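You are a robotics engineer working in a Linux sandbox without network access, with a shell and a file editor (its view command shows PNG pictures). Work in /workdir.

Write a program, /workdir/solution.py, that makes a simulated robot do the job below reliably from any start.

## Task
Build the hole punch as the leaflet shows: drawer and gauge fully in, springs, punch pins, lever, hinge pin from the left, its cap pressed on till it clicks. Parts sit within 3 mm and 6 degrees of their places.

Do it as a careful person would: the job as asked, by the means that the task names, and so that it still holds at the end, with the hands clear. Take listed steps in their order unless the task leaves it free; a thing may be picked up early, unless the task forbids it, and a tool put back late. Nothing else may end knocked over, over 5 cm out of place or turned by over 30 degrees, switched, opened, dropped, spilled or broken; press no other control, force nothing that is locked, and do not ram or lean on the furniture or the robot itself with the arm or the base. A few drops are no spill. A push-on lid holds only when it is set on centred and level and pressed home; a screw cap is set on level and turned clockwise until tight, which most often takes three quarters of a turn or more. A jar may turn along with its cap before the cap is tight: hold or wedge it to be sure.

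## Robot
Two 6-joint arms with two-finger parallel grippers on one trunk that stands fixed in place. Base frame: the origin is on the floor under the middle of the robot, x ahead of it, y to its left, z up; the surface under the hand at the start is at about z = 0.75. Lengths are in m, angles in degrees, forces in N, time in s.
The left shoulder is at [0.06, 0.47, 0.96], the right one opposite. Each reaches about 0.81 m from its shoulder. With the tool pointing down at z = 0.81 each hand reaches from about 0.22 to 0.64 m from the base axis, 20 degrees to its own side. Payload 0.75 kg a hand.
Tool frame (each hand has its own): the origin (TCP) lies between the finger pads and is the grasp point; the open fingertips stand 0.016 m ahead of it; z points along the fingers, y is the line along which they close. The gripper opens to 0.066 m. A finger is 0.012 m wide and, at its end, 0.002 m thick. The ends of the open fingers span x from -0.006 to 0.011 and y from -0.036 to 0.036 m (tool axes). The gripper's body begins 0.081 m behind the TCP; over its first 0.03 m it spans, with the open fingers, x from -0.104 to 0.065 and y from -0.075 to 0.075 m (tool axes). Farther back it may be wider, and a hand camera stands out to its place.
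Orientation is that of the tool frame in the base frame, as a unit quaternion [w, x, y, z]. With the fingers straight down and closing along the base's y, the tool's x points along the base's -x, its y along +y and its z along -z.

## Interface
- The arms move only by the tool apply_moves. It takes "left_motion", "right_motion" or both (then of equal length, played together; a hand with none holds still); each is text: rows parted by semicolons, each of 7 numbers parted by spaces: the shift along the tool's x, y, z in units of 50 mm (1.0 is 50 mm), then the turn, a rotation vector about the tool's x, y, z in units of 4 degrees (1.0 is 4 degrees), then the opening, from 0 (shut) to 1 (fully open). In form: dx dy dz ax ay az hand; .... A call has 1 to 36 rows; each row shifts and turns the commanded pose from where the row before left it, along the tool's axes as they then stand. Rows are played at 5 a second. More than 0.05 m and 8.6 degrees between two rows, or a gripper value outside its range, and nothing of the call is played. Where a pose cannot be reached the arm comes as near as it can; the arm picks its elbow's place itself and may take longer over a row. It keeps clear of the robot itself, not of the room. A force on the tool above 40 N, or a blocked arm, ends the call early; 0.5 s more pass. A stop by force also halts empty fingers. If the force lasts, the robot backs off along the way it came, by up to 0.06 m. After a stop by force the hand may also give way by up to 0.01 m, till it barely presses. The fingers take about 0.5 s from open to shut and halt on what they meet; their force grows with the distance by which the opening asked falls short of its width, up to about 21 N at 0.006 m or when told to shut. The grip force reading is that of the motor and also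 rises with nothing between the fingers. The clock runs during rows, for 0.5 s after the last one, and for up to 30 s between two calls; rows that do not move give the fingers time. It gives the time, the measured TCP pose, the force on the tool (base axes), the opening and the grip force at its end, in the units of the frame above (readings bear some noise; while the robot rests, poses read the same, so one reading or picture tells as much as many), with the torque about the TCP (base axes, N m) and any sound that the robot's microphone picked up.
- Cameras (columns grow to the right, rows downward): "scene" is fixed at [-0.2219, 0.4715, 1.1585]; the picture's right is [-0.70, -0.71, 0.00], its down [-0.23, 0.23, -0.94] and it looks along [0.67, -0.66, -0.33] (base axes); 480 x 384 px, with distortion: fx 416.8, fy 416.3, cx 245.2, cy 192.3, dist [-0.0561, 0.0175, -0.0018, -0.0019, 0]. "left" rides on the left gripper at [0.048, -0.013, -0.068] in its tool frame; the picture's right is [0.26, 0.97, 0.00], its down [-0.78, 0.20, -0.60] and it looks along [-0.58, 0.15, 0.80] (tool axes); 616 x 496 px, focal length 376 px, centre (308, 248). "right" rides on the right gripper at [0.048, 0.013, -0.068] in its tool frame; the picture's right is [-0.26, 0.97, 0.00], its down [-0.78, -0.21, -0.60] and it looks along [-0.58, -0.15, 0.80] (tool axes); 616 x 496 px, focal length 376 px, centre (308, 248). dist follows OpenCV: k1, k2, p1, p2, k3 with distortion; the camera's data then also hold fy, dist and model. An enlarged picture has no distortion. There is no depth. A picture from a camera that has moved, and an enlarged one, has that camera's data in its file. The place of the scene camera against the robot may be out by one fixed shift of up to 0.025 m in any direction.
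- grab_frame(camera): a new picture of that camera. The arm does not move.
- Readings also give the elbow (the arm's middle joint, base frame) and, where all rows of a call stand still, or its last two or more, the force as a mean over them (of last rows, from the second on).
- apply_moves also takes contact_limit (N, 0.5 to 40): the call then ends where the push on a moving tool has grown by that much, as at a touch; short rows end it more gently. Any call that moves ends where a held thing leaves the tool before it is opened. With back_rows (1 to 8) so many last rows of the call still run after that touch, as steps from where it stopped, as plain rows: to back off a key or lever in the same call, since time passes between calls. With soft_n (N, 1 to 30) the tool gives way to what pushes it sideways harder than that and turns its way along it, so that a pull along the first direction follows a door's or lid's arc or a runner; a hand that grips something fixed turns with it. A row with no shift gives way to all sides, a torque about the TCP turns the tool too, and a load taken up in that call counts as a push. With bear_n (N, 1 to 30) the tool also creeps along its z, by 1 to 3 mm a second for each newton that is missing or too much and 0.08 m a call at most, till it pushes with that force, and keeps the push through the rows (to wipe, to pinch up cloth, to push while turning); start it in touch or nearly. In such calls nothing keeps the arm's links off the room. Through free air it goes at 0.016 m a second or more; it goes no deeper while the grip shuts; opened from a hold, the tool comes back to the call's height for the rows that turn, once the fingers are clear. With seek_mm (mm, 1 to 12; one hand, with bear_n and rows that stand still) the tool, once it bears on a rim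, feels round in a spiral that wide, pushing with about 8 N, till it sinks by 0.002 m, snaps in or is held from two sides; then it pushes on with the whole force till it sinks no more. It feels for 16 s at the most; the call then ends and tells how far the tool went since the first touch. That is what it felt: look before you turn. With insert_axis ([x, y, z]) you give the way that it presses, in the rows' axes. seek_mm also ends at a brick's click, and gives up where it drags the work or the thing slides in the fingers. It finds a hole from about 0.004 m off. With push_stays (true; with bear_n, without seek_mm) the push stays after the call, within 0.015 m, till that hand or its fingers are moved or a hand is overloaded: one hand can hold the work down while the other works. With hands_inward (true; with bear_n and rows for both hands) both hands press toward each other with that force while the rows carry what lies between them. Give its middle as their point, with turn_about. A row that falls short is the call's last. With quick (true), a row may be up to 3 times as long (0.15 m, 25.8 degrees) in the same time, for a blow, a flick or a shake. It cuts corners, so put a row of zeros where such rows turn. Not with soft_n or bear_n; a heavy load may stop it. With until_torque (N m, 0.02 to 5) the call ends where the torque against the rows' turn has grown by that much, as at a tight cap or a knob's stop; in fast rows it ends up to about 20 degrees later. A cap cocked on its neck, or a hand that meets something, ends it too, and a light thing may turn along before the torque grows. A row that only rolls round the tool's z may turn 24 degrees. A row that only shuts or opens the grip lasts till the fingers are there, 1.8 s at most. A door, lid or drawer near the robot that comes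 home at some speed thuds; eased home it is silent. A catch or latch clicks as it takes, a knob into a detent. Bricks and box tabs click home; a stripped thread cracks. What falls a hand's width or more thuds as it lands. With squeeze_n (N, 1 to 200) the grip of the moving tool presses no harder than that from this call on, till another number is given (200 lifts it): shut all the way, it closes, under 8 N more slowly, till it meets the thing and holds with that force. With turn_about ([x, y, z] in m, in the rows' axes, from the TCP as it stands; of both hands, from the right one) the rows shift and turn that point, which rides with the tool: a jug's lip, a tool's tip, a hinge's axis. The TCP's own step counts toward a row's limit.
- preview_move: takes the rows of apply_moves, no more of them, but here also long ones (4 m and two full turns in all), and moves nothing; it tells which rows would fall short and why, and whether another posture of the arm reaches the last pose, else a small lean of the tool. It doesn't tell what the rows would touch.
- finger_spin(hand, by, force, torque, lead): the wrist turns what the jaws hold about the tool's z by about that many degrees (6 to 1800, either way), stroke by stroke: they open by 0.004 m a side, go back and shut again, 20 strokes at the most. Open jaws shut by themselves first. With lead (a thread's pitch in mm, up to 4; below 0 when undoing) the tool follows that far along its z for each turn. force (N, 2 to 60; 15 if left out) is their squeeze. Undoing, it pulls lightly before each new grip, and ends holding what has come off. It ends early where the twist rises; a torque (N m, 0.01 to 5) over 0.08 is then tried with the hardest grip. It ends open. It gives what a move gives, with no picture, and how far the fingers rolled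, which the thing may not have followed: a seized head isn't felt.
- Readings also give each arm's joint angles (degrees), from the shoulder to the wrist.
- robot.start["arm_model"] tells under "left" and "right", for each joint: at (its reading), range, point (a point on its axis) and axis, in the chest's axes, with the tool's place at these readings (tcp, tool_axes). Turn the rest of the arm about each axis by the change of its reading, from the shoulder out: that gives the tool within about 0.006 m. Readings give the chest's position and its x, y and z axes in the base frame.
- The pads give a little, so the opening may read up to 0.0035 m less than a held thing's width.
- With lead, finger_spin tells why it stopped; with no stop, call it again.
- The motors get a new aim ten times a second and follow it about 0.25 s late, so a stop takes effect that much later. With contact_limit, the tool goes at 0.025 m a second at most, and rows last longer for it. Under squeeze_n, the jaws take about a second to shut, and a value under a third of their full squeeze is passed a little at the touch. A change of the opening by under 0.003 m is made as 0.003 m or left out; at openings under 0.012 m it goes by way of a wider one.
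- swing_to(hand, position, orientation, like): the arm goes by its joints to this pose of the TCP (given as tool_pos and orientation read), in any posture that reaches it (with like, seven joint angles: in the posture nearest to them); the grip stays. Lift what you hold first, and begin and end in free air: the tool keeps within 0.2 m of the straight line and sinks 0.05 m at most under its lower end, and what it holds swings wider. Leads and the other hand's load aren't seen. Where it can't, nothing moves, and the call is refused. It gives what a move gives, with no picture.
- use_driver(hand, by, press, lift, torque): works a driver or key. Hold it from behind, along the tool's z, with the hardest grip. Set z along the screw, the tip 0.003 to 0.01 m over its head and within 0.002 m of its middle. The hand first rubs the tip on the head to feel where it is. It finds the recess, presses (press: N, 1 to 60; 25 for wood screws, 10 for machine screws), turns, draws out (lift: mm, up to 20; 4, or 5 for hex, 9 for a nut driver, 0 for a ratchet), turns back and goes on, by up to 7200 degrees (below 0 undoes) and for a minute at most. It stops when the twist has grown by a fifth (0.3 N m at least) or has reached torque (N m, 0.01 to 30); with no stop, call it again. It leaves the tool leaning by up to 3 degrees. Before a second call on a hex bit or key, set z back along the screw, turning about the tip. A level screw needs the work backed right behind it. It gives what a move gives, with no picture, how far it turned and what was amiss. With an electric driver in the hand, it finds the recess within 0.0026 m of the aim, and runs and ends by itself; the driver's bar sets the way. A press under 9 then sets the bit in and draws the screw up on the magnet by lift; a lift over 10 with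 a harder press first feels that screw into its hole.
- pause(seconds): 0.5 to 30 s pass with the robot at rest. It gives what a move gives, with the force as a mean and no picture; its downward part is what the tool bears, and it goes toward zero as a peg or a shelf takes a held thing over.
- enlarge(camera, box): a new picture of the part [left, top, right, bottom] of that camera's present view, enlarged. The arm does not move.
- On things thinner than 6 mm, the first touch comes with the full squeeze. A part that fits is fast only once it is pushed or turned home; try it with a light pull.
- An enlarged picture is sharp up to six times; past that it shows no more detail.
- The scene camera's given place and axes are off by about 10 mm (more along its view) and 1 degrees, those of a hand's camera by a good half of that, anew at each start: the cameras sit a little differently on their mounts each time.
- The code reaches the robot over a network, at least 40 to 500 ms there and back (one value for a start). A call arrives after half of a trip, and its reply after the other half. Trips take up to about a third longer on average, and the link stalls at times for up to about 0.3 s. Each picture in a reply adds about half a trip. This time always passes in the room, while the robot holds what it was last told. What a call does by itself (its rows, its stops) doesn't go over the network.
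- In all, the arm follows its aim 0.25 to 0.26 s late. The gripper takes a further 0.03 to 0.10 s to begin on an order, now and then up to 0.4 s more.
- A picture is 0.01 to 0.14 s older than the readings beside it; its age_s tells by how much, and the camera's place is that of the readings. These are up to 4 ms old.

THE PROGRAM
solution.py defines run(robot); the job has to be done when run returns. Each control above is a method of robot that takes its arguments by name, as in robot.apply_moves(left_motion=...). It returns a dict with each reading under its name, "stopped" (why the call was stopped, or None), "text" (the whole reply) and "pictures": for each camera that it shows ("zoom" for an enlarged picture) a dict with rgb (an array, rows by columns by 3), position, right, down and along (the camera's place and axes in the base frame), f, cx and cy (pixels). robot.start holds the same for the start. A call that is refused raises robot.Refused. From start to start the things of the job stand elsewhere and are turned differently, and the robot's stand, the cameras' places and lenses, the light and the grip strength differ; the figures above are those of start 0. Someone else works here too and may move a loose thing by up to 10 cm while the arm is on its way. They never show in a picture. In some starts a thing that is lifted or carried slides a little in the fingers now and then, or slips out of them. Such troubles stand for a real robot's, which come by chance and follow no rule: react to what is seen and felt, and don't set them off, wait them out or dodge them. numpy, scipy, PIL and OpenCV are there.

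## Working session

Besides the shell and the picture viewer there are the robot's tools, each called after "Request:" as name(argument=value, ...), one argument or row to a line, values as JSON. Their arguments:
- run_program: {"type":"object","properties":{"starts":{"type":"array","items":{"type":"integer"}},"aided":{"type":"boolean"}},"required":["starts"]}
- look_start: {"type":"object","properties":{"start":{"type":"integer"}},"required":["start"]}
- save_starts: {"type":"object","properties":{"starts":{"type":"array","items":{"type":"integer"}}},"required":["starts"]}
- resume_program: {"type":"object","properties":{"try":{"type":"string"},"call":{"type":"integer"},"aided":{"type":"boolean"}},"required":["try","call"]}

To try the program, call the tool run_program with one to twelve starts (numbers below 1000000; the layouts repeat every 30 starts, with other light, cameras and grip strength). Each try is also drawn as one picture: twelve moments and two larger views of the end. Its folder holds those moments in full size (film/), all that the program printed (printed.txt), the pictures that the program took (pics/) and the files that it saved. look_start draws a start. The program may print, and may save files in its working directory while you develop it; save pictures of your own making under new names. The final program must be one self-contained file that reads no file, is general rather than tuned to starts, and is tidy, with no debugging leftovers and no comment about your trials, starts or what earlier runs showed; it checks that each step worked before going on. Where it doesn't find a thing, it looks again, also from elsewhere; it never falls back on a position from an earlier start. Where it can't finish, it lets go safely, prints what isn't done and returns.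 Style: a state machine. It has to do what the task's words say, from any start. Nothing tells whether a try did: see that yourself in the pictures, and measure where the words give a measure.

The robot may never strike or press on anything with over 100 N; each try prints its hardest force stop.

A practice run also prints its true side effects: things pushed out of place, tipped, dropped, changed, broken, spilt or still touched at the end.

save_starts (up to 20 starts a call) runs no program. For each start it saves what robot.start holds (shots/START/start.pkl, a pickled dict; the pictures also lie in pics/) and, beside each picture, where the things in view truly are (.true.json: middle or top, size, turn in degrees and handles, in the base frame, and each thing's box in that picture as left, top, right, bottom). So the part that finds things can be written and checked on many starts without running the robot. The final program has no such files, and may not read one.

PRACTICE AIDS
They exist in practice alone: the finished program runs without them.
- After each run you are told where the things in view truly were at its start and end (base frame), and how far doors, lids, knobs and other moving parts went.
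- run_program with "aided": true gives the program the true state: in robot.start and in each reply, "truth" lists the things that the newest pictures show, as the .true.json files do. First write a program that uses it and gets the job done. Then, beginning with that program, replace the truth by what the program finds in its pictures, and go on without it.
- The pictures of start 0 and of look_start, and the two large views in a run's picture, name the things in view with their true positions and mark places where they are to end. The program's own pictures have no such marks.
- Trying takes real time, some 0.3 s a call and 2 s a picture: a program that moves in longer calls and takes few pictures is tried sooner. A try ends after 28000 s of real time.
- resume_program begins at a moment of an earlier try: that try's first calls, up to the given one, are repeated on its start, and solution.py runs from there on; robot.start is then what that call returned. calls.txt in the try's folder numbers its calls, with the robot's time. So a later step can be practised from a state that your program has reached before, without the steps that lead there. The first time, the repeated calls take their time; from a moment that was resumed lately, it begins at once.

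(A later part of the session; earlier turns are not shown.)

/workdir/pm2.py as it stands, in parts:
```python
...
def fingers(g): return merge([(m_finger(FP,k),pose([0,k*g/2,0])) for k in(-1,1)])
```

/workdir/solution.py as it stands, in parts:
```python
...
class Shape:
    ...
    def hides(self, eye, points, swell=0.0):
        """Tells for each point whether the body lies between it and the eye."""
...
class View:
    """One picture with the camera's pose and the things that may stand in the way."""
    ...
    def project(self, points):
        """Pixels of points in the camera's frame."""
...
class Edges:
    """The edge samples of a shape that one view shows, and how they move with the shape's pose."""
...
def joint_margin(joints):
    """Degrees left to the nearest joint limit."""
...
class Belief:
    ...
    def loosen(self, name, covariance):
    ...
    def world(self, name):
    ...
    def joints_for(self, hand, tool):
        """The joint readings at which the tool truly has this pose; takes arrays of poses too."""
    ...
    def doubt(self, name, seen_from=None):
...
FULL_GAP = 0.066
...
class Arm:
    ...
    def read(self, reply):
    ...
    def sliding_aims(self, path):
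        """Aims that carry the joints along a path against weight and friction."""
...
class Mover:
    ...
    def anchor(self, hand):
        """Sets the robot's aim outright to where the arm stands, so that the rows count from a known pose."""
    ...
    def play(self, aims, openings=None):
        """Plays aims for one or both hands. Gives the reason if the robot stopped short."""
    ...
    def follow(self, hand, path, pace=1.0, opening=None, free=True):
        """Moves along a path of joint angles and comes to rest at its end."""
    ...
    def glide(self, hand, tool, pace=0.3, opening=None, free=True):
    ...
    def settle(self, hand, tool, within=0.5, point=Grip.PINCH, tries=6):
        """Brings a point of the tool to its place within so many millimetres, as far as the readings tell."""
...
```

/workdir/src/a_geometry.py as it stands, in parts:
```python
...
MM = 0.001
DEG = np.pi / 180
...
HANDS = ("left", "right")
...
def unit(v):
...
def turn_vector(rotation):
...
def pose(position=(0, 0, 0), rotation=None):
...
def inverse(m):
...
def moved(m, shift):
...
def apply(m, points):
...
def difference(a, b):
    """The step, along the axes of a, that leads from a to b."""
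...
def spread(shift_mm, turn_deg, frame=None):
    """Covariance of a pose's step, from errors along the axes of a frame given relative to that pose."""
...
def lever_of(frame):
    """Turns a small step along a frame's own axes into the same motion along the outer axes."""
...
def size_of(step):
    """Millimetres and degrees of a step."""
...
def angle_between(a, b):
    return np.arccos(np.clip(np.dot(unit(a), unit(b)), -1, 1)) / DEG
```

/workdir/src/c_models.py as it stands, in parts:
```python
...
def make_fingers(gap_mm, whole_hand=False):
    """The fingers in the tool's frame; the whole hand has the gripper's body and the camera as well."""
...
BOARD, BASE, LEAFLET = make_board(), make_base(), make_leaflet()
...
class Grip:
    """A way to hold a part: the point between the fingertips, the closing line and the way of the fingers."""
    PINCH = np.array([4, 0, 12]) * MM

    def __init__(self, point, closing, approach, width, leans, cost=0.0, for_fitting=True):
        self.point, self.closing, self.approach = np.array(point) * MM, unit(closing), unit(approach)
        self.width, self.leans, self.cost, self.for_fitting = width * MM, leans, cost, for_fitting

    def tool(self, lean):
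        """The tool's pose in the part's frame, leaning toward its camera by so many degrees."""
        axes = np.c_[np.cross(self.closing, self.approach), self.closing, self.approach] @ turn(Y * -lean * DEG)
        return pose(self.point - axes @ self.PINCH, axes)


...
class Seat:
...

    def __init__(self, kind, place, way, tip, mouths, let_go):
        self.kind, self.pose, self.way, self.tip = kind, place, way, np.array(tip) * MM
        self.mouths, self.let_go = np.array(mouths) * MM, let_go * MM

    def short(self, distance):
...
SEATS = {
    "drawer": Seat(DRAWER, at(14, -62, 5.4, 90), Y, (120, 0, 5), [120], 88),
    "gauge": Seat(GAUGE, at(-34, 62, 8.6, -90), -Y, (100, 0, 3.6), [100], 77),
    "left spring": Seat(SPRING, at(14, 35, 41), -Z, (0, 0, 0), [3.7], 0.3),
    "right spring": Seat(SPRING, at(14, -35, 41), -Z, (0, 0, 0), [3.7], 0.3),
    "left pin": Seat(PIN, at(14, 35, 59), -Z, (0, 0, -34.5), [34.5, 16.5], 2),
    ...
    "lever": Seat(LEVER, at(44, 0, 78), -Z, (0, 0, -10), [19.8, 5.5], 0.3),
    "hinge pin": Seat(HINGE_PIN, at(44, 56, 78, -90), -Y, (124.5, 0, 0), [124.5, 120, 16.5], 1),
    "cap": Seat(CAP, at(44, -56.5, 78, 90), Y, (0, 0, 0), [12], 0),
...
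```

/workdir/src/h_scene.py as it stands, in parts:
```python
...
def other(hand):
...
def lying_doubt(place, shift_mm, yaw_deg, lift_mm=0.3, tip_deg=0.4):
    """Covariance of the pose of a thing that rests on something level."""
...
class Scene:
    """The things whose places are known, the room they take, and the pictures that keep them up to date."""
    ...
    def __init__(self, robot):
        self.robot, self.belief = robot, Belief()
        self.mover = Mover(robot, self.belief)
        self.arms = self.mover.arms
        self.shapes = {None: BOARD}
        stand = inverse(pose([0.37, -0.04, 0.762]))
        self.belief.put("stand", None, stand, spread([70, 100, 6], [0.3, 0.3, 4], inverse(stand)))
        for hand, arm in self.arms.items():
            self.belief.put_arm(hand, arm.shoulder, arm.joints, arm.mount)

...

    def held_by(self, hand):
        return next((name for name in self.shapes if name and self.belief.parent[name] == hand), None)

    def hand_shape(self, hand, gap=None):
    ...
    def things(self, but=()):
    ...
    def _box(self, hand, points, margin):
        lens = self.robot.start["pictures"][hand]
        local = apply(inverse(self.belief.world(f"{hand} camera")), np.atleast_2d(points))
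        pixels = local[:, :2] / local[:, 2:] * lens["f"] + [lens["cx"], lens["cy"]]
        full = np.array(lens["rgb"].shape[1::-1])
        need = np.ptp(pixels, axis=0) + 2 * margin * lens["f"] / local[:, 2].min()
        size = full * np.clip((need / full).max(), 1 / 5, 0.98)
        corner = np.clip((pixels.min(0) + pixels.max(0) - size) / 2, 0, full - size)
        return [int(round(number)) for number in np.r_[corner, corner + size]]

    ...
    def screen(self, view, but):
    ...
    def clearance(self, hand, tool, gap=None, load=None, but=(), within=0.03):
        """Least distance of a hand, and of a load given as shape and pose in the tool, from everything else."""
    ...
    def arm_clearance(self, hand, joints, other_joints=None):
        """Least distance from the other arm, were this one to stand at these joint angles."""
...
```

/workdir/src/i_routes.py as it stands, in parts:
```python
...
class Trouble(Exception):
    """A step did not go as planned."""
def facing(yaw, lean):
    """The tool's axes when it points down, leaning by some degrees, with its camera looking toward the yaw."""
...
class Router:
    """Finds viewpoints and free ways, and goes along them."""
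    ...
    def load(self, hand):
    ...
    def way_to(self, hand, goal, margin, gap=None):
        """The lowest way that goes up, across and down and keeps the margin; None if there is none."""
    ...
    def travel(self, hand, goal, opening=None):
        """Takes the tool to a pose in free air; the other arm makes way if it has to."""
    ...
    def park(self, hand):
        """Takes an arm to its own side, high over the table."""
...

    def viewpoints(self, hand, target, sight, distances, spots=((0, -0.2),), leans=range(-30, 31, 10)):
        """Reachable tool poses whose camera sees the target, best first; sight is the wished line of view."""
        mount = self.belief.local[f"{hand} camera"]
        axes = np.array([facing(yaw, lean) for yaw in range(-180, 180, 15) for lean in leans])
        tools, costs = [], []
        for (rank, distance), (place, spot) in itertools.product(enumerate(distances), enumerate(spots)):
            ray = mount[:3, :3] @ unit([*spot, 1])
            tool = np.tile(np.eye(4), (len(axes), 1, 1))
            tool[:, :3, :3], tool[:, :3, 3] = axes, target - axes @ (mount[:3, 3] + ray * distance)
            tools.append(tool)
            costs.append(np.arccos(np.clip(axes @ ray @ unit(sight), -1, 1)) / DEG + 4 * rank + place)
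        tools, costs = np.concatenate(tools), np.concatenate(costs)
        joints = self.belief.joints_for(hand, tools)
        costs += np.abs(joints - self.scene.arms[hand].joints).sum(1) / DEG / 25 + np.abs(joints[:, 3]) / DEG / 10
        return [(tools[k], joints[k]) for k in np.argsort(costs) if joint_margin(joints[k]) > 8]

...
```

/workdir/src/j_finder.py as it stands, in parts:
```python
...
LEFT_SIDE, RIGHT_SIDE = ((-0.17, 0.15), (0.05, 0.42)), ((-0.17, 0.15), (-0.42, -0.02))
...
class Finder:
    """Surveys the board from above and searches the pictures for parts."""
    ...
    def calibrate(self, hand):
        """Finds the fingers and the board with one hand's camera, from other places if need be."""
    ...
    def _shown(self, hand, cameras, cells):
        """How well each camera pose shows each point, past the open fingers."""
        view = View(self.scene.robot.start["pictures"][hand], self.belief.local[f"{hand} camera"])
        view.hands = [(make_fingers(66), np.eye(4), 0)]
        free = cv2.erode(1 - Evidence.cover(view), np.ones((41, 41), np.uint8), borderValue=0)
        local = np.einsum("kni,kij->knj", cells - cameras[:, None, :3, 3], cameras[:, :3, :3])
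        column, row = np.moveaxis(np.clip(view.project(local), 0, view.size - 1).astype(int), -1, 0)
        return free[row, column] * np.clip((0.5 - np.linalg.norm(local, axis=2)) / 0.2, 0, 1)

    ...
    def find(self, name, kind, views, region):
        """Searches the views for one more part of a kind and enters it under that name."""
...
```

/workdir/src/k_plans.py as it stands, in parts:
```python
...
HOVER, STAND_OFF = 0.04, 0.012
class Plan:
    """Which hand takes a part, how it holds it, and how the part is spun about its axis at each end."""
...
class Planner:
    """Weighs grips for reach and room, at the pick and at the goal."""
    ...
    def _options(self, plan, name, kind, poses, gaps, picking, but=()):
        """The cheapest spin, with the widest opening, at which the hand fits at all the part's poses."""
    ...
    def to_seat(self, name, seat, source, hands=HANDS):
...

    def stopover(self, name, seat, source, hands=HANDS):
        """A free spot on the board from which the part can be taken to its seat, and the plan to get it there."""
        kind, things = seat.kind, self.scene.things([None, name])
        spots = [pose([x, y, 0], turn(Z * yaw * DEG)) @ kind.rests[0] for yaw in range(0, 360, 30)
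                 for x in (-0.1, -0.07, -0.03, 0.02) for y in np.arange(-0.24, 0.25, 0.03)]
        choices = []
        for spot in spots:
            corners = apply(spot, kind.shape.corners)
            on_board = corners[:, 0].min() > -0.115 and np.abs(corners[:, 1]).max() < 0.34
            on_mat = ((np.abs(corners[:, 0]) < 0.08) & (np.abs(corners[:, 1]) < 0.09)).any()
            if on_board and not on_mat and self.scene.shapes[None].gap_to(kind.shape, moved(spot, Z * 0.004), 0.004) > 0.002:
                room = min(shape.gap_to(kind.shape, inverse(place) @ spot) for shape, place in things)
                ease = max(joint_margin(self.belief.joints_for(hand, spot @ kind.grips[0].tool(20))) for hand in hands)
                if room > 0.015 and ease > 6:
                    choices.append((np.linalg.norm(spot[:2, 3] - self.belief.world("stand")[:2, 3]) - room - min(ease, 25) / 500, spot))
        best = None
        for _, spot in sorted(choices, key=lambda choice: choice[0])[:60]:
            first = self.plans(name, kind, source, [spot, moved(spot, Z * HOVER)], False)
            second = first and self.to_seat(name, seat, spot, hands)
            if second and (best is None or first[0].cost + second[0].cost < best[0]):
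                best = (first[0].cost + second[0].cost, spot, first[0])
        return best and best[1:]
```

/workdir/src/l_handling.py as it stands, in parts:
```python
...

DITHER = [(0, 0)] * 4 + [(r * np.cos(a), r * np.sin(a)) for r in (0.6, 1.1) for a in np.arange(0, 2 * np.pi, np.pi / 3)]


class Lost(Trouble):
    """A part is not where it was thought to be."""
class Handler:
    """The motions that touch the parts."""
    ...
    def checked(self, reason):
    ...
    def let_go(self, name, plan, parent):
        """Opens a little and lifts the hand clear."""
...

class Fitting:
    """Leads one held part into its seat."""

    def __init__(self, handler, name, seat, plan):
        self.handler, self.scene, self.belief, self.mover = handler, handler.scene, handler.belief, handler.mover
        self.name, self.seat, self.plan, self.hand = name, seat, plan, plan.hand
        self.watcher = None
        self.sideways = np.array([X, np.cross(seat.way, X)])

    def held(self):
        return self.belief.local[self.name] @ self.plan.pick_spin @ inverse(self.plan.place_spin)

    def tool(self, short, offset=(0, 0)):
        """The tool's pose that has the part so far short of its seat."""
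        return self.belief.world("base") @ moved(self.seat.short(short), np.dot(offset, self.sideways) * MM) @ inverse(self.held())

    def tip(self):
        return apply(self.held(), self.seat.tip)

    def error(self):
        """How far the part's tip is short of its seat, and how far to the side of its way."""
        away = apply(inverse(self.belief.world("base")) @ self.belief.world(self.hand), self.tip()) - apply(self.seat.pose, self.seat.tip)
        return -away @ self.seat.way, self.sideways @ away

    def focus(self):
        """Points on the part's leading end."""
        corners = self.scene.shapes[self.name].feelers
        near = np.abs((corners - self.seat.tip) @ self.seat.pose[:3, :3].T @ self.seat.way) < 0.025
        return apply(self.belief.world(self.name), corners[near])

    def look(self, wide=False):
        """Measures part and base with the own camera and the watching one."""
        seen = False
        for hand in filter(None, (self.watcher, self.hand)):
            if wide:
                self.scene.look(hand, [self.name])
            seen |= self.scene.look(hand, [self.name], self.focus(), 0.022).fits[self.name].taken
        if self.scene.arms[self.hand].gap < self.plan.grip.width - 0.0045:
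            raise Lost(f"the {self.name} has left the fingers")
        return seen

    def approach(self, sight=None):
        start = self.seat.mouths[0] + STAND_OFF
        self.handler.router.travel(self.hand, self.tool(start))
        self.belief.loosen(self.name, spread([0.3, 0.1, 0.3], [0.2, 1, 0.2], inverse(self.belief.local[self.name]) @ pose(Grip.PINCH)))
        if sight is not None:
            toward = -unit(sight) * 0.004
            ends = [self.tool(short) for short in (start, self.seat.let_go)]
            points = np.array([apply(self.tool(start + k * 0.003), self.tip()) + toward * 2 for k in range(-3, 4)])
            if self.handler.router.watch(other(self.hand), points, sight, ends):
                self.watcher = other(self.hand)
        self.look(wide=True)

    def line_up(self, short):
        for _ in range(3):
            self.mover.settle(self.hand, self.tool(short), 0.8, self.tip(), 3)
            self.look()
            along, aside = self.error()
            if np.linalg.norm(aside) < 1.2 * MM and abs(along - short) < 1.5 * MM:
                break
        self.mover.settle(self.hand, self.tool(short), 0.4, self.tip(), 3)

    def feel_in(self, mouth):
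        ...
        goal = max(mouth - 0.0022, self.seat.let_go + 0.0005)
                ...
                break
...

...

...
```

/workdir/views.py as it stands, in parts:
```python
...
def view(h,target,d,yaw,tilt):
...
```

```bash
cd /workdir; python3 - <<'E'
def sub(f,a,b):
    s=open(f).read(); assert s.count(a)==1,(f,a,s.count(a)); open(f,'w').write(s.replace(a,b))
r='src/i_routes.py'
s=open(r).read()
i=s.index('    def viewpoints(')
s=s[:i]+'''    def viewpoints(self, hand, target, dislike, distances, spots=((0, -0.2),), leans=range(-30, 31, 10)):
        """Reachable tool poses whose camera sees the target, best first; dislike rates the lines of view in degrees."""
        mount = self.belief.local[f"{hand} camera"]
        axes = np.array([facing(yaw, lean) for yaw in range(-180, 180, 15) for lean in leans])
        tools, costs = [], []
        for (rank, distance), (place, spot) in itertools.product(enumerate(distances), enumerate(spots)):
            ray = mount[:3, :3] @ unit([*spot, 1])
            tool = np.tile(np.eye(4), (len(axes), 1, 1))
            tool[:, :3, :3], tool[:, :3, 3] = axes, target - axes @ (mount[:3, 3] + ray * distance)
            tools.append(tool)
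            costs.append(dislike(axes @ ray) + 4 * rank + place)
        tools, costs = np.concatenate(tools), np.concatenate(costs)
        joints = self.belief.joints_for(hand, tools)
        costs += np.abs(joints - self.scene.arms[hand].joints).sum(1) / DEG / 25 + np.abs(joints[:, 3]) / DEG / 10
        order = np.argsort(costs)
        return [(tools[k], joints[k]) for k in order[joint_margin(joints[order]) > 8]]

    def view_from_above(self, hand, target, sight=-Z, distances=(0.26, 0.3, 0.34)):
        """Takes a camera over a point; False if it cannot get there."""
        for tool, joints in self.viewpoints(hand, target, lambda rays: angle_between(rays, sight), distances)[:60]:
            if tool[2, 3] > 0.125 and self.scene.clearance(hand, tool, FULL_GAP) > 0.025:
                if self.scene.arm_clearance(hand, joints) < 0.045:
                    self.park(other(hand))
                self.travel(hand, tool, FULL_GAP)
                return True
        return False

    def watch(self, hand, points, partner_poses, but=()):
        """Takes a camera to where it sees the points, from across the working hand's view; False if it cannot."""
        scene, partner = self.scene, other(hand)
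        target = points.mean(0)
        partner_joints = [self.belief.joints_for(partner, tool) for tool in partner_poses]
        partner_sight = target - (partner_poses[-1] @ self.belief.local[f"{partner} camera"])[:3, 3]
        screens = scene.things(but) + [(scene.hand_shape(partner), tool) for tool in partner_poses]
        screens = [(shape, inverse(place)) for shape, place in screens]

        def dislike(rays):
            return np.maximum(0, np.abs(angle_between(rays, partner_sight) - 90) - 20)

        spots = ((0, -0.25), (0, -0.5), (-0.45, -0.45), (0.45, -0.45))
        for tool, joints in self.viewpoints(hand, target, dislike, (0.19, 0.23, 0.27, 0.32), spots, range(-20, 51, 10))[:1500]:
            eye = (tool @ self.belief.local[f"{hand} camera"])[:3, 3]
            if tool[2, 3] < 0.06 or any(shape.hides(apply(back, eye), apply(back, points)).mean() > 0.3 for shape, back in screens):
                continue
            if all(scene.arm_clearance(hand, joints, angles) > 0.04 for angles in partner_joints) and scene.clearance(hand, tool, FULL_GAP) > 0.022:
                path = self.way_to(hand, tool, 0.015, FULL_GAP)
                if path is not None:
                    return not self.mover.follow(hand, path, 0.9, FULL_GAP)
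        return False


'''
open(r,'w').write(s)
sub('src/a_geometry.py','return np.arccos(np.clip(np.dot(unit(a), unit(b)), -1, 1)) / DEG','return np.arccos(np.clip(unit(a) @ unit(b), -1, 1)) / DEG')
c='src/c_models.py'
sub(c,'''    PINCH = np.array([4, 0, 12]) * MM

    def __init__(self, point, closing, approach, width, leans, cost=0.0, for_fitting=True):
        self.point, self.closing, self.approach = np.array(point) * MM, unit(closing), unit(approach)
        self.width, self.leans, self.cost, self.for_fitting = width * MM, leans, cost, for_fitting
''','''    PINCH, NAIL = np.array([4, 0, 12]) * MM, np.array([-0.9, 0, 16]) * MM

    def __init__(self, point, closing, approach, width, leans, cost=0.0, for_fitting=True):
        self.point, self.closing, self.approach = np.array(point) * MM, unit(closing), unit(approach)
        self.width, self.leans, self.cost, self.for_fitting = width * MM, leans, cost, for_fitting
        self.touch = self.PINCH if width else self.NAIL
''')
sub(c,'return pose(self.point - axes @ self.PINCH, axes)','return pose(self.point - axes @ self.touch, axes)')
sub(c,'''    """A way to hold a part: the point between the fingertips, the closing line and the way of the fingers."""''','''    """A way to hold a part: the point between the fingertips, the closing line and the way of the fingers.

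    With no width it is a way to push the part with the edge of the shut fingertips.
    """''')
sub(c,'''    def __init__(self, kind, place, way, tip, mouths, let_go):
        self.kind, self.pose, self.way, self.tip = kind, place, way, np.array(tip) * MM
        self.mouths, self.let_go = np.array(mouths) * MM, let_go * MM
''','''    def __init__(self, kind, place, way, tip, mouths, let_go, heel=None):
        self.kind, self.pose, self.way, self.tip = kind, place, way, np.array(tip) * MM
        self.mouths, self.let_go = np.array(mouths) * MM, let_go * MM
        self.push = heel and Grip(heel, Y, -Z, 0, (32, 27, 38, 23))
''')
sub(c,'[120], 88),','[120], 88, (-16.5, 0, 9)),')
sub(c,'[100], 77),','[100], 77, (-12, 0, 7)),')
sub(c,'[124.5, 120, 16.5], 1),','[124.5, 120, 16.5], 1, (-11.8, 0, 0)),')
h='src/h_scene.py'
sub(h,'''        self.shapes = {None: BOARD}
''','''        self.shapes = {None: BOARD}
        self.lenses = {hand: View(robot.start["pictures"][hand]) for hand in HANDS}
''')
sub(h,'''        lens = self.robot.start["pictures"][hand]
        local = apply(inverse(self.belief.world(f"{hand} camera")), np.atleast_2d(points))
        pixels = local[:, :2] / local[:, 2:] * lens["f"] + [lens["cx"], lens["cy"]]
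        full = np.array(lens["rgb"].shape[1::-1])
        need = np.ptp(pixels, axis=0) + 2 * margin * lens["f"] / local[:, 2].min()
''','''        lens = self.lenses[hand]
        local = apply(inverse(self.belief.world(f"{hand} camera")), np.atleast_2d(points))
        pixels, full = lens.project(local), lens.size
        need = np.ptp(pixels, axis=0) + 2 * margin * lens.f / max(local[:, 2].min(), 0.05)
''')
sub(h,'''    def held_by(self, hand):''','''    def swap(self, a, b):
        """Lets two parts that are alike change names."""
        for table in (self.belief.local, self.belief.parent, self.belief.slot):
            table[a], table[b] = table[b], table[a]

    def held_by(self, hand):''')
sub('src/j_finder.py','''        view = View(self.scene.robot.start["pictures"][hand], self.belief.local[f"{hand} camera"])
        view.hands = [(make_fingers(66), np.eye(4), 0)]
''','''        view = self.scene.lenses[hand]
        view.camera, view.hands = self.belief.local[f"{hand} camera"], [(make_fingers(66), np.eye(4), 0)]
''')
sub('src/k_plans.py','''    def stopover(''','''    def to_push(self, name, seat, short):
        """The best plan for shut fingertips that follow a part from so far short of its seat."""
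        found = []
        for hand, (rank, lean) in itertools.product(HANDS, enumerate(seat.push.leans)):
            plan = Plan(hand, seat.push, lean, 2.5 * rank)
            way = [self.belief.world("base") @ seat.short(distance) for distance in np.linspace(0, short + STAND_OFF, 5)]
            place = self._options(plan, name, seat.kind, way, [0.0], False)
            if place:
                plan.cost, plan.place_spin = plan.cost + place[0], place[1]
                found.append(plan)
        return min(found, key=lambda plan: plan.cost, default=None)

    def stopover(''')

l='src/l_handling.py'
s=open(l).read()
i=s.index('class Fitting:')
s=s[:i]+'''class Fitting:
    """Leads one held part into its seat, while the other hand's camera watches."""

    def __init__(self, handler, name, seat, plan):
        self.handler, self.scene, self.belief, self.mover = handler, handler.scene, handler.belief, handler.mover
        self.name, self.seat, self.plan, self.hand = name, seat, plan, plan.hand
        self.watcher = None
        self.sideways = np.array([X, np.cross(seat.way, X)])

    def held(self):
        return self.belief.local[self.name] @ self.plan.pick_spin @ inverse(self.plan.place_spin)

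    def tool(self, short, offset=(0, 0)):
        """The tool's pose that has the part so far short of its seat."""
        return self.belief.world("base") @ moved(self.seat.short(short), np.dot(offset, self.sideways) * MM) @ inverse(self.held())

    def tip(self):
        return apply(self.held(), self.seat.tip)

    def error(self):
        """How far the part's tip is short of its seat, and how far to the side of its way."""
        away = apply(inverse(self.belief.world("base")) @ self.belief.world(self.hand), self.tip()) - apply(self.seat.pose, self.seat.tip)
        return -away @ self.seat.way, self.sideways @ away

    def focus(self):
        """Points on the part's leading end."""
        corners = self.scene.shapes[self.name].feelers
        near = np.abs((corners - self.seat.tip) @ self.seat.pose[:3, :3].T @ self.seat.way) < 0.03
        return apply(self.belief.world(self.name), corners[near])

    def look(self, wide=False):
        """Measures part and base with the watching camera and the own one."""
        for hand in filter(None, (self.watcher, self.hand)):
            if wide:
                self.scene.look(hand, [self.name])
            self.scene.look(hand, [self.name], self.focus(), 0.022)
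        if self.scene.arms[self.hand].gap < self.plan.grip.width - 0.0045:
            raise Lost(f"the {self.name} has left the fingers")

    def approach(self):
        start = self.seat.mouths[0] + STAND_OFF
        points = np.array([apply(self.tool(start - k * 0.002), self.tip()) for k in range(-3, 4)])
        if self.handler.router.watch(other(self.hand), points, [self.tool(start), self.tool(self.seat.let_go)], [self.name]):
            self.watcher = other(self.hand)
            self.scene.look(self.watcher)
        self.handler.router.travel(self.hand, self.tool(start))
        self.belief.loosen(self.name, spread([0.3, 0.1, 0.3], [0.2, 1, 0.2], inverse(self.belief.local[self.name]) @ pose(Grip.PINCH)))
        self.look(wide=True)

    def line_up(self, short):
        for _ in range(3):
            self.mover.settle(self.hand, self.tool(short), 0.8, self.tip(), 3)
            self.look()
            along, aside = self.error()
            if np.linalg.norm(aside) < 1.2 * MM and abs(along - short) < 1.5 * MM:
                break

    def wiggle(self, short, radius, turns=3, rows=32):
        """Goes on to so far short of the seat while the tip circles, so that it slides over a rim into the hole."""
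        time = np.arange(1, rows + 1) / rows
        ring = radius * np.minimum(1, np.minimum(time * 1.6, (1 - time) * 6))
        offsets = ring[:, None] * np.c_[np.cos(2 * np.pi * turns * time), np.sin(2 * np.pi * turns * time)]
        along, aside = self.error()
        shorts = short + (along - short) * np.maximum(0, 1 - time * 4)
        path = self.belief.joints_for(self.hand, np.array([self.tool(*step) for step in zip(shorts, offsets)]))
        arm = self.scene.arms[self.hand]
        self.handler.checked(self.mover.play({self.hand: arm.sliding_aims(path)[0]}))
        self.belief.loosen("base", lying_doubt(self.belief.world("base"), 0.4, 0.3, 0.01, 0.01))

    def pass_mouth(self, mouth):
        for _ in range(3):
            self.line_up(mouth + 0.002)
            for radius in (0.8, 1.6):
                self.wiggle(max(mouth - 0.004, self.seat.let_go), radius)
                if self.error()[0] < mouth - 0.0022:
                    return
        raise Trouble(f"the {self.name} does not go in")

    def slide_to(self, short):
        self.handler.checked(self.mover.glide(self.hand, self.tool(short), 0.1, free=False))
        self.belief.loosen("base", lying_doubt(self.belief.world("base"), 0.7, 0.5, 0.01, 0.01))


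'''
s=s.replace('''DITHER = [(0, 0)] * 4 + [(r * np.cos(a), r * np.sin(a)) for r in (0.6, 1.1) for a in np.arange(0, 2 * np.pi, np.pi / 3)]


''','')
open(l,'w').write(s)
E
cat > src/m_job.py <<'E'
# ---------------------------------------------------------------- the job

TWINS = {"left spring": "right spring", "left pin": "right pin"}
SURVEYS = {"right": (RIGHT_SIDE, ("hinge pin", "cap", "drawer", "right pin", "left pin")),
           "left": (LEFT_SIDE, ("lever", "gauge", "right spring", "left spring"))}


class Job:
    """The state machine. Each state is a method that does one step and gives the name of the next state."""

    def __init__(self, robot):
        self.scene = Scene(robot)
        self.belief, self.mover = self.scene.belief, self.scene.mover
        self.router, self.planner = Router(self.scene), Planner(self.scene)
        self.finder, self.handler = Finder(self.scene, self.router), Handler(self.scene, self.router)
        self.state, self.done = "survey", []
        self.name = self.seat = self.plan = None

    def run(self):
        while self.state != "finished":
            self.step()

    def step(self):
        self.state = getattr(self, self.state)()

    def survey(self):
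        for hand in HANDS:
            self.mover.anchor(hand)
        for hand in HANDS:
            self.router.park(hand)
        for hand, (region, names) in SURVEYS.items():
            self.finder.calibrate(hand)
            views = self.finder.survey(region)
            for name in names:
                self.finder.find(name, SEATS[name].kind, views, region)
            self.router.park(hand)
        return "choose"

    def choose(self):
        self.name = next((name for name in SEATS if name not in self.done), None)
        if self.name is None:
            return "finished"
        self.seat = SEATS[self.name]
        plans = self.planner.to_seat(self.name, self.seat, self.belief.world(self.name))
        self.plan = plans[0]
        return "pick"

    def pick(self):
        self.handler.pick(self.name, self.seat.kind, self.plan)
        return "insert"
E
cat > z_debug.py <<'E'


import pickle,time,os,copy,traceback,io,base64,zlib
np.set_printoptions(precision=2,suppress=True,linewidth=220)
U=np.r_[[1000]*3,[57.3]*3];DBG=dict(n=0,calls=0,t0=time.process_time(),k=0);RESUME=None
def say(*a):
    print(f"[{DBG['calls']}]",*a,file=open('out.txt','a'))
def _wrap(cls,name,after):
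    f=getattr(cls,name)
    def g(self,*a,**k):
        r=f(self,*a,**k);after(self,r,*a,**k);return r
    setattr(cls,name,g)
class _Counting:
    def __init__(s,r): s.r=r;s.start=r.start;s.Refused=r.Refused
    def __getattr__(s,n):
        def call(**k):
            try: o=getattr(s.r,n)(**k)
            except s.r.Refused as e: DBG['calls']+=1;say('REFUSED',n,str(e)[:200]);raise
            DBG['calls']+=1
            if o.get('stopped'): say('STOPPED',o['stopped'])
            for line in o['text'].split('\n'):
                if 'sound' in line or 'reach' in line or 'heard' in line: say('TEXT',line[:200])
            return o
        return call
def _looked(S,v,hand,*a,**k):
    DBG['n']+=1;im=(255*(v.rgb/255.)**0.85).astype(np.uint8).copy();cols=[(255,0,255),(0,200,0),(0,160,255),(255,128,0)]
    for i,n in enumerate(S.shapes):
        S.screen(v,[n]);e=Edges(v,S.shapes[n],S.belief.world(n),5,900);x,y=np.round(e.pixels).astype(int).T
        c=cols[min(i,2) if n in v.fits else 3];im[y,x]=c;im[y,x+1]=c;im[y+1,x]=c
    cv2.imwrite(f"L{DBG['n']:03d}.jpg",im[:,:,::-1],[1,92])
    say(f"L{DBG['n']}",hand,f"z{v.f/376:.1f}",' '.join(f"{n or 'board'}:{f.support:.2f}/{f.count}{'' if f.taken else '!'}{f.note}" for n,f in v.fits.items() if f.count))
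_wrap(Scene,'look',_looked)
_measure=Scene.measure
def measure(S,v,n):
    c=v.hand+' camera';r0=inverse(S.belief.world(c))@S.belief.world(n);f=_measure(S,v,n);r1=inverse(S.belief.world(c))@S.belief.world(n)
    m=S.shapes[n].middle if n else apply(inverse(r0),[0,0,0.15]);f.note=f"({np.linalg.norm(apply(r1,m)-apply(r0,m))*1000:.1f},{size_of(difference(r0,r1))[1]:.1f}d)";return f
Scene.measure=measure
def fmtp(M): return f"{M[:3,3]*1000} {turn_vector(M[:3,:3])/DEG}"
_wrap(Finder,'find',lambda F,r,n,*a:say('find',n,r and fmtp(F.belief.world(n)),f"cpu {time.process_time()-DBG['t0']:.0f}"))
_wrap(Scene,'find_fingers',lambda S,r,h:say('fingers',h,r,difference(S.arms[h].mount,S.belief.local[h+' camera'])*U))
_wrap(Scene,'find_board',lambda S,r,h:say('board',h,r))
_wrap(Planner,'stopover',lambda P,r,n,*a:say('stopover',n,r and (fmtp(r[0]),r[1].hand,r[1].lean)))
_wrap(Handler,'pick',lambda H,r,n,k,p:say('picked',n,p.hand,p.lean,'gap',round(H.scene.arms[p.hand].gap*1000,1),'slip',difference(inverse(p.pick_spin@p.hold),H.belief.local[n])*U))
_wrap(Router,'watch',lambda R,r,h,*a:say('watch',h,r,R.belief.world(h+' camera')[:3,3]*1000))
def _fit(tag):
    def f(F,r,*a,**k):
        al,si=F.error();d=F.belief.doubt(F.name,'base');L=lever_of(pose(-F.seat.tip));sd=np.sqrt(np.diag(L@d@L.T))*U
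        say('  ',tag,*(np.array(a)*[1000,1][:len(a)] if tag=='wiggle' else ()),f'short {al*1000:.1f} aside',si*1000,'rot',difference(F.tool(al),F.belief.world(F.hand))[3:]*57.3,'F',F.scene.arms[F.hand].force,*(('sd',sd,'base',F.belief.world('base')[:2,3]*1000) if tag=='look' else ()))
    return f
for n in('look','slide_to','wiggle'): _wrap(Fitting,n,_fit(n))
_init=Fitting.__init__
def _new(F,*a): _init(F,*a);DBG['F']=F
Fitting.__init__=_new
def _crept(M,r,h,*a):
    F=DBG.get('F')
    if F and F.scene.held_by(h)==F.name: al,si=F.error();say('     creep',f'{al*1000:.1f}',si*1000,M.arms[h].force)
_wrap(Mover,'creep',_crept)
def _statics():
    d={}
    for k,v in list(globals().items()):
        if isinstance(v,(type,Shape,Kind)) and not k.startswith('_'): d[k]=v
    for k,s in SEATS.items():
        d['seat',k]=s;d['shape',k]=s.kind.shape
        for i,g in enumerate(s.kind.grips+[s.push]):
            if g: d['grip',k,i]=g
    return d
def dump_job(job):
    ids={id(v):k for k,v in _statics().items()};ids[id(job.scene.robot)]='robot'
    for v in job.scene.lenses.values(): v.rgb=v.smooth=None;v.hands=[]
    class P(pickle.Pickler):
        def persistent_id(s,o): return ids.get(id(o))
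    b=io.BytesIO();P(b).dump((job,{k:DBG[k] for k in('n','calls','k')}));return b.getvalue()
def load_job(data,robot):
    d=_statics();d['robot']=robot
    class P(pickle.Unpickler):
        def persistent_load(s,k): return d[k]
    job,dbg=P(io.BytesIO(data)).load();DBG.update(dbg);return job
_step=Job.step
def step(J):
    DBG['k']+=1;open(f"S{DBG['k']:02d}.pkl",'wb').write(dump_job(J))
    say(f"==== S{DBG['k']:02d}",J.state,J.name,J.plan and (J.plan.hand,J.plan.lean),f"cpu {time.process_time()-DBG['t0']:.0f}");_step(J)
Job.step=step
def run(robot):
    robot=_Counting(robot)
    try:
        J=load_job(zlib.decompress(base64.b64decode(RESUME)),robot) if RESUME else Job(robot)
        if RESUME: DBG['k']-=1
        go(J)
    except Exception: say(traceback.format_exc());print(traceback.format_exc()[-300:])
def go(J): J.run()
E
cat > res.sh <<'E'
#!/bin/bash
# res.sh RUN K [extra files]: build a solution that resumes from state K of RUN
cd /workdir; r=$1; k=$2; shift 2; ./mk.sh z_debug.py "$@"
python3 - <<P
import base64,zlib
open('solution.py','a').write("\nRESUME=%r\n"%base64.b64encode(zlib.compress(open('runs/$r/S$k.pkl','rb').read())))
P
grep "==== S$k" runs/$r/out.txt
E
chmod +x res.sh
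cat > t_a.py <<'E'
def insert(J):
    F=Fitting(J.handler,J.name,J.seat,J.plan);F.approach();m=J.seat.mouths[0]
    rng=np.random.default_rng(0)
    for k in range(5):
        F.line_up(m+0.002)
        for radius in (0.8,1.6,2.4):
            F.wiggle(m-0.004,radius)
            if F.error()[0]<m-0.0022: break
        F.look()
        if k<4: F.slide_to(m+0.008)
    F.slide_to(J.seat.let_go);F.look();J.handler.let_go(J.name,J.plan,'base');J.done.append(J.name)
    return 'choose' if J.name=='drawer' else 'finished'
Job.insert=insert
E
./mk.sh z_debug.py t_a.py
```

```text
(no output)
```

Request:
run_program(
  starts=[0],
)

```text
start 0: the program ran to its end; ended at 531 s after 195 calls; force stops 0; side effects: none; picture: runs/019_start0/film.png
truly, at the start (base frame, m): chip drawer middle [0.339, -0.333, 0.771], turned 48.0 degrees; paper gauge middle [0.293, 0.213, 0.773], turned -90.0 degrees; return spring middle [0.492, 0.041, 0.771], turned 38.0 degrees; punch pin middle [0.492, -0.103, 0.783], turned -168.0 degrees; return spring middle [0.48, 0.125, 0.771], turned -90.0 degrees; punch pin middle [0.508, -0.177, 0.783], turned -115.0 degrees; punch lever middle [0.429, 0.225, 0.779], turned -90.0 degrees; hinge pin middle [0.434, -0.316, 0.774], turned 0.0 degrees; pin cap middle [0.49, -0.328, 0.774], turned -157.0 degrees; punch base middle [0.375, -0.05, 0.806], turned -90.0 degrees; punch parts board middle [0.395, -0.05, 0.765], turned -90.0 degrees; punch leaflet middle [0.663, -0.062, 0.883], turned -88.0 degrees; index card middle [0.66, 0.32, 0.751], turned -87.0 degrees
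truly, at the end (base frame, m): chip drawer middle [0.389, -0.149, 0.774], turned -90.0 degrees; paper gauge middle [0.341, 0.049, 0.78], turned -90.0 degrees; return spring middle [0.492, 0.041, 0.771], turned 38.0 degrees; return spring middle [0.48, 0.125, 0.771], turned -90.0 degrees; punch lever middle [0.429, 0.225, 0.779], turned -90.0 degrees; hinge pin middle [0.434, -0.316, 0.774], turned 0.0 degrees; pin cap middle [0.49, -0.328, 0.774], turned -157.0 degrees; punch base middle [0.374, -0.051, 0.806], turned -90.0 degrees; punch parts board middle [0.395, -0.05, 0.765], turned -90.0 degrees; punch leaflet middle [0.663, -0.062, 0.883], turned -88.0 degrees; index card middle [0.66, 0.32, 0.751], turned -87.0 degrees
truly, parts that move: stationery drawer slides from 0 (shut) to 270 (open) mm: 0 at the start, 0 to 0 on the way, 0 at the end
```

```bash
cd /workdir; cut -c1-190 runs/019_start0/out.txt | sed -n '/S03/,$p' | grep -v "^\[[0-9]*\] L" | head -120
```

```text
[40] ==== S03 pick drawer ('right', 12) cpu 34
[57] picked drawer right 12 gap 30.0 slip [ 0.86  0.34  0.57  0.46  0.17 -0.17]
[57] ==== S04 insert drawer ('right', 12) cpu 34
[58] watch left True [-141.89  124.88  206.14]
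[66]    look short 131.3 aside [ 0.1  -0.09] rot [-1.47 -0.15 -0.12] F [ 0.1 -0.8 -2.5] sd [0.2  0.19 0.2  0.17 0.16 0.13] base [0.02 0.03]
[68]      creep 121.3 [-0.73 -1.11] [ 0.9  2.7 -0.6]
[69]      creep 121.7 [-1.16 -1.22] [ 1.3  1.5 -1.7]
[71]    look short 120.5 aside [ 0.54 -1.06] rot [-0.15 -0.21 -0.18] F [ 1.3  1.5 -1.7] sd [0.22 0.19 0.2  0.15 0.16 0.14] base [0.01 0.04]
[73]      creep 121.9 [ 0.35 -0.53] [ 2.6  1.8 -2. ]
[75]    look short 122.1 aside [-0.19 -0.41] rot [ 0.03 -0.13  0.12] F [ 2.6  1.8 -2. ] sd [0.2  0.17 0.18 0.13 0.15 0.12] base [0.01 0.06]
[76]    wiggle 115.99999999999999 0.8 short 115.1 aside [0.26 0.15] rot [ 0.03  0.18 -0.39] F [3.9 2.5 0.7]
[78]    look short 115.0 aside [0.37 0.13] rot [-0.02  0.23 -0.65] F [3.9 2.5 0.7] sd [0.26 0.18 0.2  0.13 0.15 0.16] base [-0.17  0.13]
[79]    slide_to short 126.3 aside [ 2.47 -1.45] rot [ 0.28 -0.41  0.36] F [ 5.1  4.4 -1.9]
[81]      creep 123.3 [-2.   -0.24] [-3.9 -3.7 -0.9]
[84]    look short 122.1 aside [-0.09 -0.39] rot [-0.11  0.24 -0.34] F [-0.7 -1.4 -0.3] sd [0.22 0.18 0.19 0.14 0.16 0.16] base [-0.17  0.08]
[85]    wiggle 115.99999999999999 0.8 short 115.2 aside [ 0.48 -0.5 ] rot [-0.06 -0.1   0.36] F [-0.2 -0.5  2.1]
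[87]    look short 115.0 aside [ 0.58 -0.3 ] rot [-0.14 -0.12  0.14] F [-0.2 -0.5  2.1] sd [0.25 0.17 0.19 0.13 0.15 0.15] base [-0.32  0.04]
[88]    slide_to short 127.1 aside [ 0.88 -0.92] rot [ 0.18 -0.07 -0.11] F [ 1.4  1.1 -1.5]
[91]    look short 121.9 aside [-0.66 -0.06] rot [-0.32  0.06 -0.09] F [ 0.5 -0.4 -0.6] sd [0.3  0.18 0.21 0.13 0.15 0.16] base [-0.42  0.05]
[92]    wiggle 115.99999999999999 0.8 short 114.8 aside [ 0.2  -0.17] rot [ 0.07 -0.03  0.05] F [0.9 0.1 1.1]
[94]    look short 114.6 aside [ 0.42 -0.1 ] rot [ 0.03 -0.02 -0.3 ] F [0.9 0.1 1.1] sd [0.27 0.17 0.19 0.12 0.14 0.15] base [-0.6  -0.03]
[95]    slide_to short 126.8 aside [ 1.55 -0.5 ] rot [ 0.19 -0.14 -0.1 ] F [ 5.2  3.5 -1.5]
[97]      creep 120.7 [-0.38 -0.06] [-1.9 -0.7 -0.5]
[98]      creep 120.6 [-0.17 -0.48] [-3.6 -3.9 -0.6]
[100]    look short 120.5 aside [-0.69 -0.62] rot [-0.22 -0.12  0.26] F [-3.6 -3.9 -0.6] sd [0.3  0.18 0.21 0.13 0.15 0.16] base [-0.64  0.02]
[101]    wiggle 115.99999999999999 0.8 short 115.2 aside [ 0.44 -0.07] rot [-0.01 -0.08  0.18] F [2.9 2.5 1.7]
[103]    look short 115.0 aside [ 0.58 -0.09] rot [ 0.07 -0.11  0.21] F [2.9 2.5 1.7] sd [0.26 0.17 0.19 0.12 0.14 0.14] base [-0.56  0.05]
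[104]    slide_to short 128.1 aside [0.5  0.05] rot [0.08 0.06 0.28] F [ 0.7 -1.7 -1.3]
[106]      creep 121.7 [ 0.26 -0.07] [-2.9 -2.4  0.5]
[108]    look short 122.0 aside [-0.1   0.02] rot [-0.2   0.48  0.18] F [-2.9 -2.4  0.5] sd [0.31 0.18 0.21 0.13 0.14 0.16] base [-0.57  0.  ]
[109]    wiggle 115.99999999999999 0.8 short 114.9 aside [ 0.53 -0.27] rot [-0.02 -0.03  0.04] F [1.9 0.5 0.1]
[111]    look short 114.8 aside [ 0.41 -0.05] rot [ 0.01  0.01 -0.06] F [1.9 0.5 0.1] sd [0.26 0.17 0.18 0.11 0.13 0.14] base [-0.72 -0.02]
[112]    slide_to short 87.5 aside [0.62 0.75] rot [-0.23 -0.01  0.18] F [ 4.9  5.8 -2.8]
[114]    look short 87.3 aside [0.62 0.76] rot [-0.19 -0.15  0.02] F [ 4.9  5.8 -2.8] sd [0.18 0.15 0.16 0.13 0.15 0.14] base [-0.52 -0.2 ]
[116] ==== S05 choose drawer ('right', 12) cpu 40
[116] ==== S06 pick gauge ('left', 20) cpu 40
[129] picked gauge left 20 gap 10.2 slip [-0.29  0.57 -1.72  0.29 -1.01 -0.27]
[129] ==== S07 insert gauge ('left', 20) cpu 41
[130] watch right True [ -59.17 -137.87  178.97]
[136]    look short 110.9 aside [-0.23  0.01] rot [-0.87 -0.35  0.43] F [-1.5  1.8 -1.2] sd [0.27 0.18 0.2  0.33 0.26 0.12] base [-0.42 -0.4 ]
[138]      creep 100.7 [0.57 0.98] [-2.6  3.6 -1. ]
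[141]    look short 99.0 aside [0.91 1.57] rot [-0.33 -0.29 -0.08] F [ 0.2 -0.2 -1. ] sd [0.41 0.2  0.33 0.29 0.28 0.13] base [-0.38 -0.42]
[146]    look short 101.3 aside [-0.42 -0.02] rot [-0.14 -0.02  0.42] F [-4.8  4.6 -0.6] sd [0.4  0.18 0.31 0.26 0.28 0.12] base [-0.35 -0.4 ]
[147]    wiggle 96.0 0.8 short 96.4 aside [-0.44 -0.5 ] rot [0.28 0.36 0.04] F [ 1.9 -1.2 -3.7]
[149]    look short 96.9 aside [-0.2  -0.35] rot [ 0.2   0.44 -0.05] F [ 1.9 -1.2 -3.7] sd [0.45 0.21 0.33 0.24 0.28 0.19] base [-0.64 -0.67]
[150]    slide_to short 106.5 aside [ 1.72 -0.58] rot [-0.11 -0.32 -0.23] F [ 3.2 -3.8 -1.2]
[152]      creep 102.0 [0.33 0.43] [-3.2  3.5  0.5]
[154]    look short 101.3 aside [0.11 0.23] rot [ 0.06  0.22 -0.01] F [-3.2  3.5  0.5] sd [0.49 0.2  0.35 0.24 0.29 0.21] base [-0.74 -0.52]
[155]    wiggle 96.0 0.8 short 96.1 aside [ 0.12 -0.66] rot [0.1  0.31 0.43] F [ 5.2 -4.1 -4. ]
[157]    look short 96.6 aside [ 0.33 -0.4 ] rot [0.11 0.3  0.42] F [ 5.2 -4.1 -4. ] sd [0.47 0.22 0.33 0.22 0.29 0.19] base [-0.67 -0.71]
[158]    slide_to short 106.5 aside [ 0.27 -1.2 ] rot [-0.01  0.1   0.01] F [ 2.  -3.7 -3.8]
[160]      creep 100.8 [1.9  1.54] [ 1.4 -2.   0.2]
[163]    look short 99.9 aside [0.52 0.44] rot [-0.22 -0.37 -0.  ] F [ 1.2 -0.4 -0.5] sd [0.51 0.25 0.36 0.22 0.3  0.21] base [-0.7 -0.6]
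[165]      creep 101.7 [0.88 0.63] [-0.1  2.8 -0.1]
[166]      creep 102.0 [0.65 0.42] [-2.2  2.2 -1. ]
[168]    look short 101.5 aside [0.89 0.66] rot [-0.08  0.39 -0.05] F [-2.2  2.2 -1. ] sd [0.46 0.19 0.33 0.21 0.29 0.17] base [-0.61 -0.41]
[169]    wiggle 96.0 0.8 short 96.5 aside [ 0.83 -0.89] rot [ 0.14  0.33 -0.18] F [ 4.6 -4.1 -4.6]
[171]    look short 96.7 aside [ 0.95 -0.85] rot [ 0.15  0.3  -0.16] F [ 4.6 -4.1 -4.6] sd [0.46 0.19 0.32 0.2  0.29 0.19] base [-0.64 -0.59]
[172]    slide_to short 108.0 aside [ 0.34 -1.11] rot [-0.04  0.35  0.08] F [-1.6  2.2 -1.3]
[175]    look short 102.0 aside [-0.17 -0.38] rot [0.07 0.28 0.  ] F [-4.3  4.7 -0.6] sd [0.48 0.19 0.33 0.2  0.29 0.21] base [-0.74 -0.52]
[176]    wiggle 96.0 0.8 short 95.6 aside [ 0.64 -0.87] rot [0.04 0.05 0.01] F [ 7.8 -8.4 -4.3]
[178]    look short 96.0 aside [ 0.5  -0.79] rot [ 0.13 -0.02  0.18] F [ 7.8 -8.4 -4.3] sd [0.45 0.18 0.32 0.19 0.29 0.18] base [-0.58 -0.65]
[179]    slide_to short 106.4 aside [ 1.7  -1.81] rot [-0.01 -0.08  0.07] F [ 5.7 -6.7 -2.8]
[181]      creep 101.5 [1.1  1.39] [-0.4  0.4 -0.2]
[184]    look short 100.8 aside [0.87 1.31] rot [-0.09  0.11  0.41] F [-1.7  1.9 -0.8] sd [0.49 0.24 0.35 0.2  0.29 0.22] base [-0.27 -0.17]
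[187]    look short 102.2 aside [0.19 0.29] rot [0.08 0.14 0.3 ] F [-1.6  2.  -1.4] sd [0.43 0.17 0.3  0.18 0.29 0.18] base [-0.32 -0.27]
[188]    wiggle 96.0 0.8 short 96.0 aside [ 0.13 -0.7 ] rot [ 0.28  0.28 -0.02] F [ 5.9 -4.7 -4.4]
[190]    look short 96.2 aside [ 0.46 -0.63] rot [ 0.21  0.24 -0.02] F [ 5.9 -4.7 -4.4] sd [0.44 0.18 0.32 0.18 0.29 0.2 ] base [-0.43 -0.49]
[191]    slide_to short 79.9 aside [ 0.33 -1.12] rot [ 0.55  0.57 -0.1 ] F [-6.4  8.9 -2. ]
[193]    look short 79.9 aside [ 0.53 -1.22] rot [ 0.54  0.6  -0.18] F [-6.4  8.9 -2. ] sd [0.45 0.19 0.38 0.2  0.29 0.2 ] base [-0.53 -0.51]
```

```bash
cd /workdir; grep -n "^\[[0-9]*\] L" runs/019_start0/out.txt | cut -c1-150 | sed -n '14,20p;44,56p'; python3 show.py 019_start0 15,16,18,50,51,58 3 0.85; ls -la --time-style=full-iso runs/019_start0 | head -5
```

```text
33:[59] L14 left z1.0 board:0.87/408(1.5,0.2d) base:0.83/490(0.2,0.0d)
34:[63] L15 left z1.0 board:0.90/315(0.2,0.1d) base:0.81/490(0.0,0.0d) drawer:0.83/78(1.2,0.7d)
35:[64] L16 left z5.0 board:0.99/47(0.1,0.0d) base:0.76/490(0.1,0.1d) drawer:0.81/323(1.2,1.5d)
36:[65] L17 right z1.0 board:0.64/93(0.6,0.3d) base:0.75/396(0.3,0.1d) drawer:0.87/270(0.1,0.1d)
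37:[66] L18 right z2.0 board:0.58/22(0.0,0.0d) base:0.73/279(0.1,0.0d) drawer:0.83/332(0.1,0.0d)
41:[70] L19 left z5.0 board:1.00/47(0.1,0.0d) base:0.77/490(0.3,0.0d) drawer:0.83/248(1.1,0.1d)
42:[71] L20 right z2.0 board:0.63/8!(0.0,0.0d) base:0.71/241(0.5,0.1d) drawer:0.82/330(0.0,0.0d)
95:[119] L44 left z1.0 board:0.90/230(0.1,0.0d) base:0.78/438(0.1,0.0d) gauge:0.80/44(0.0,0.0d)
96:[121] L45 left z1.0 board:0.92/213(0.2,0.1d) base:0.77/366(0.1,0.0d) gauge:0.87/103(0.8,0.1d)
97:[129] L46 left z1.0 board:0.88/99(0.3,0.1d) base:0.79/167(0.1,0.0d) gauge:0.81/137(1.1,0.8d)
101:[131] L47 right z1.0 board:0.94/221(0.6,0.2d) base:0.83/490(0.3,0.1d)
102:[133] L48 right z1.0 board:0.96/208(0.1,0.0d) base:0.84/490(0.1,0.0d) gauge:0.93/33(1.1,0.4d)
103:[134] L49 right z5.0 board:0.99/39(0.1,0.0d) base:0.95/121(0.0,0.0d) gauge:0.91/86(1.8,1.0d)
104:[135] L50 left z1.0 board:0.86/114(2.1,0.3d) base:0.75/136(0.1,0.0d) gauge:0.91/132(0.5,0.4d)
105:[136] L51 left z1.9 board:0.63/24(0.0,0.0d) base:0.86/65(0.1,0.0d) gauge:0.90/141(0.3,0.2d)
108:[140] L52 right z4.9 board:0.99/45(0.1,0.0d) base:0.91/160(0.1,0.0d) gauge:0.92/55(1.1,0.2d)
109:[141] L53 left z1.9 board:0.62/114(0.8,0.1d) base:0.80/34(0.2,0.0d) gauge:0.92/120(0.1,0.0d)
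111:[145] L54 right z5.0 board:0.99/47(0.0,0.0d) base:0.93/132(0.0,0.0d) gauge:0.94/52(0.4,0.1d)
112:[146] L55 left z1.9 board:0.63/80(0.3,0.0d) base:0.84/52(0.2,0.1d) gauge:0.91/136(0.1,0.1d)
115:[148] L56 right z4.9 board:0.99/52(0.1,0.0d) base:0.93/158(0.4,0.1d) gauge:0.96/40(0.2,0.1d)
total 6588
drwxr-xr-x  4 agent agent    4096 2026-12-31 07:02:09.415829808 +0000 .
drwxr-xr-x 29 agent agent    4096 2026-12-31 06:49:55.051798834 +0000 ..
-rw-r--r--  1 agent agent   60434 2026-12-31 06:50:21.283072758 +0000 L001.jpg
-rw-r--r--  1 agent agent   65669 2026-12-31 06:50:25.417593925 +0000 L002.jpg
```

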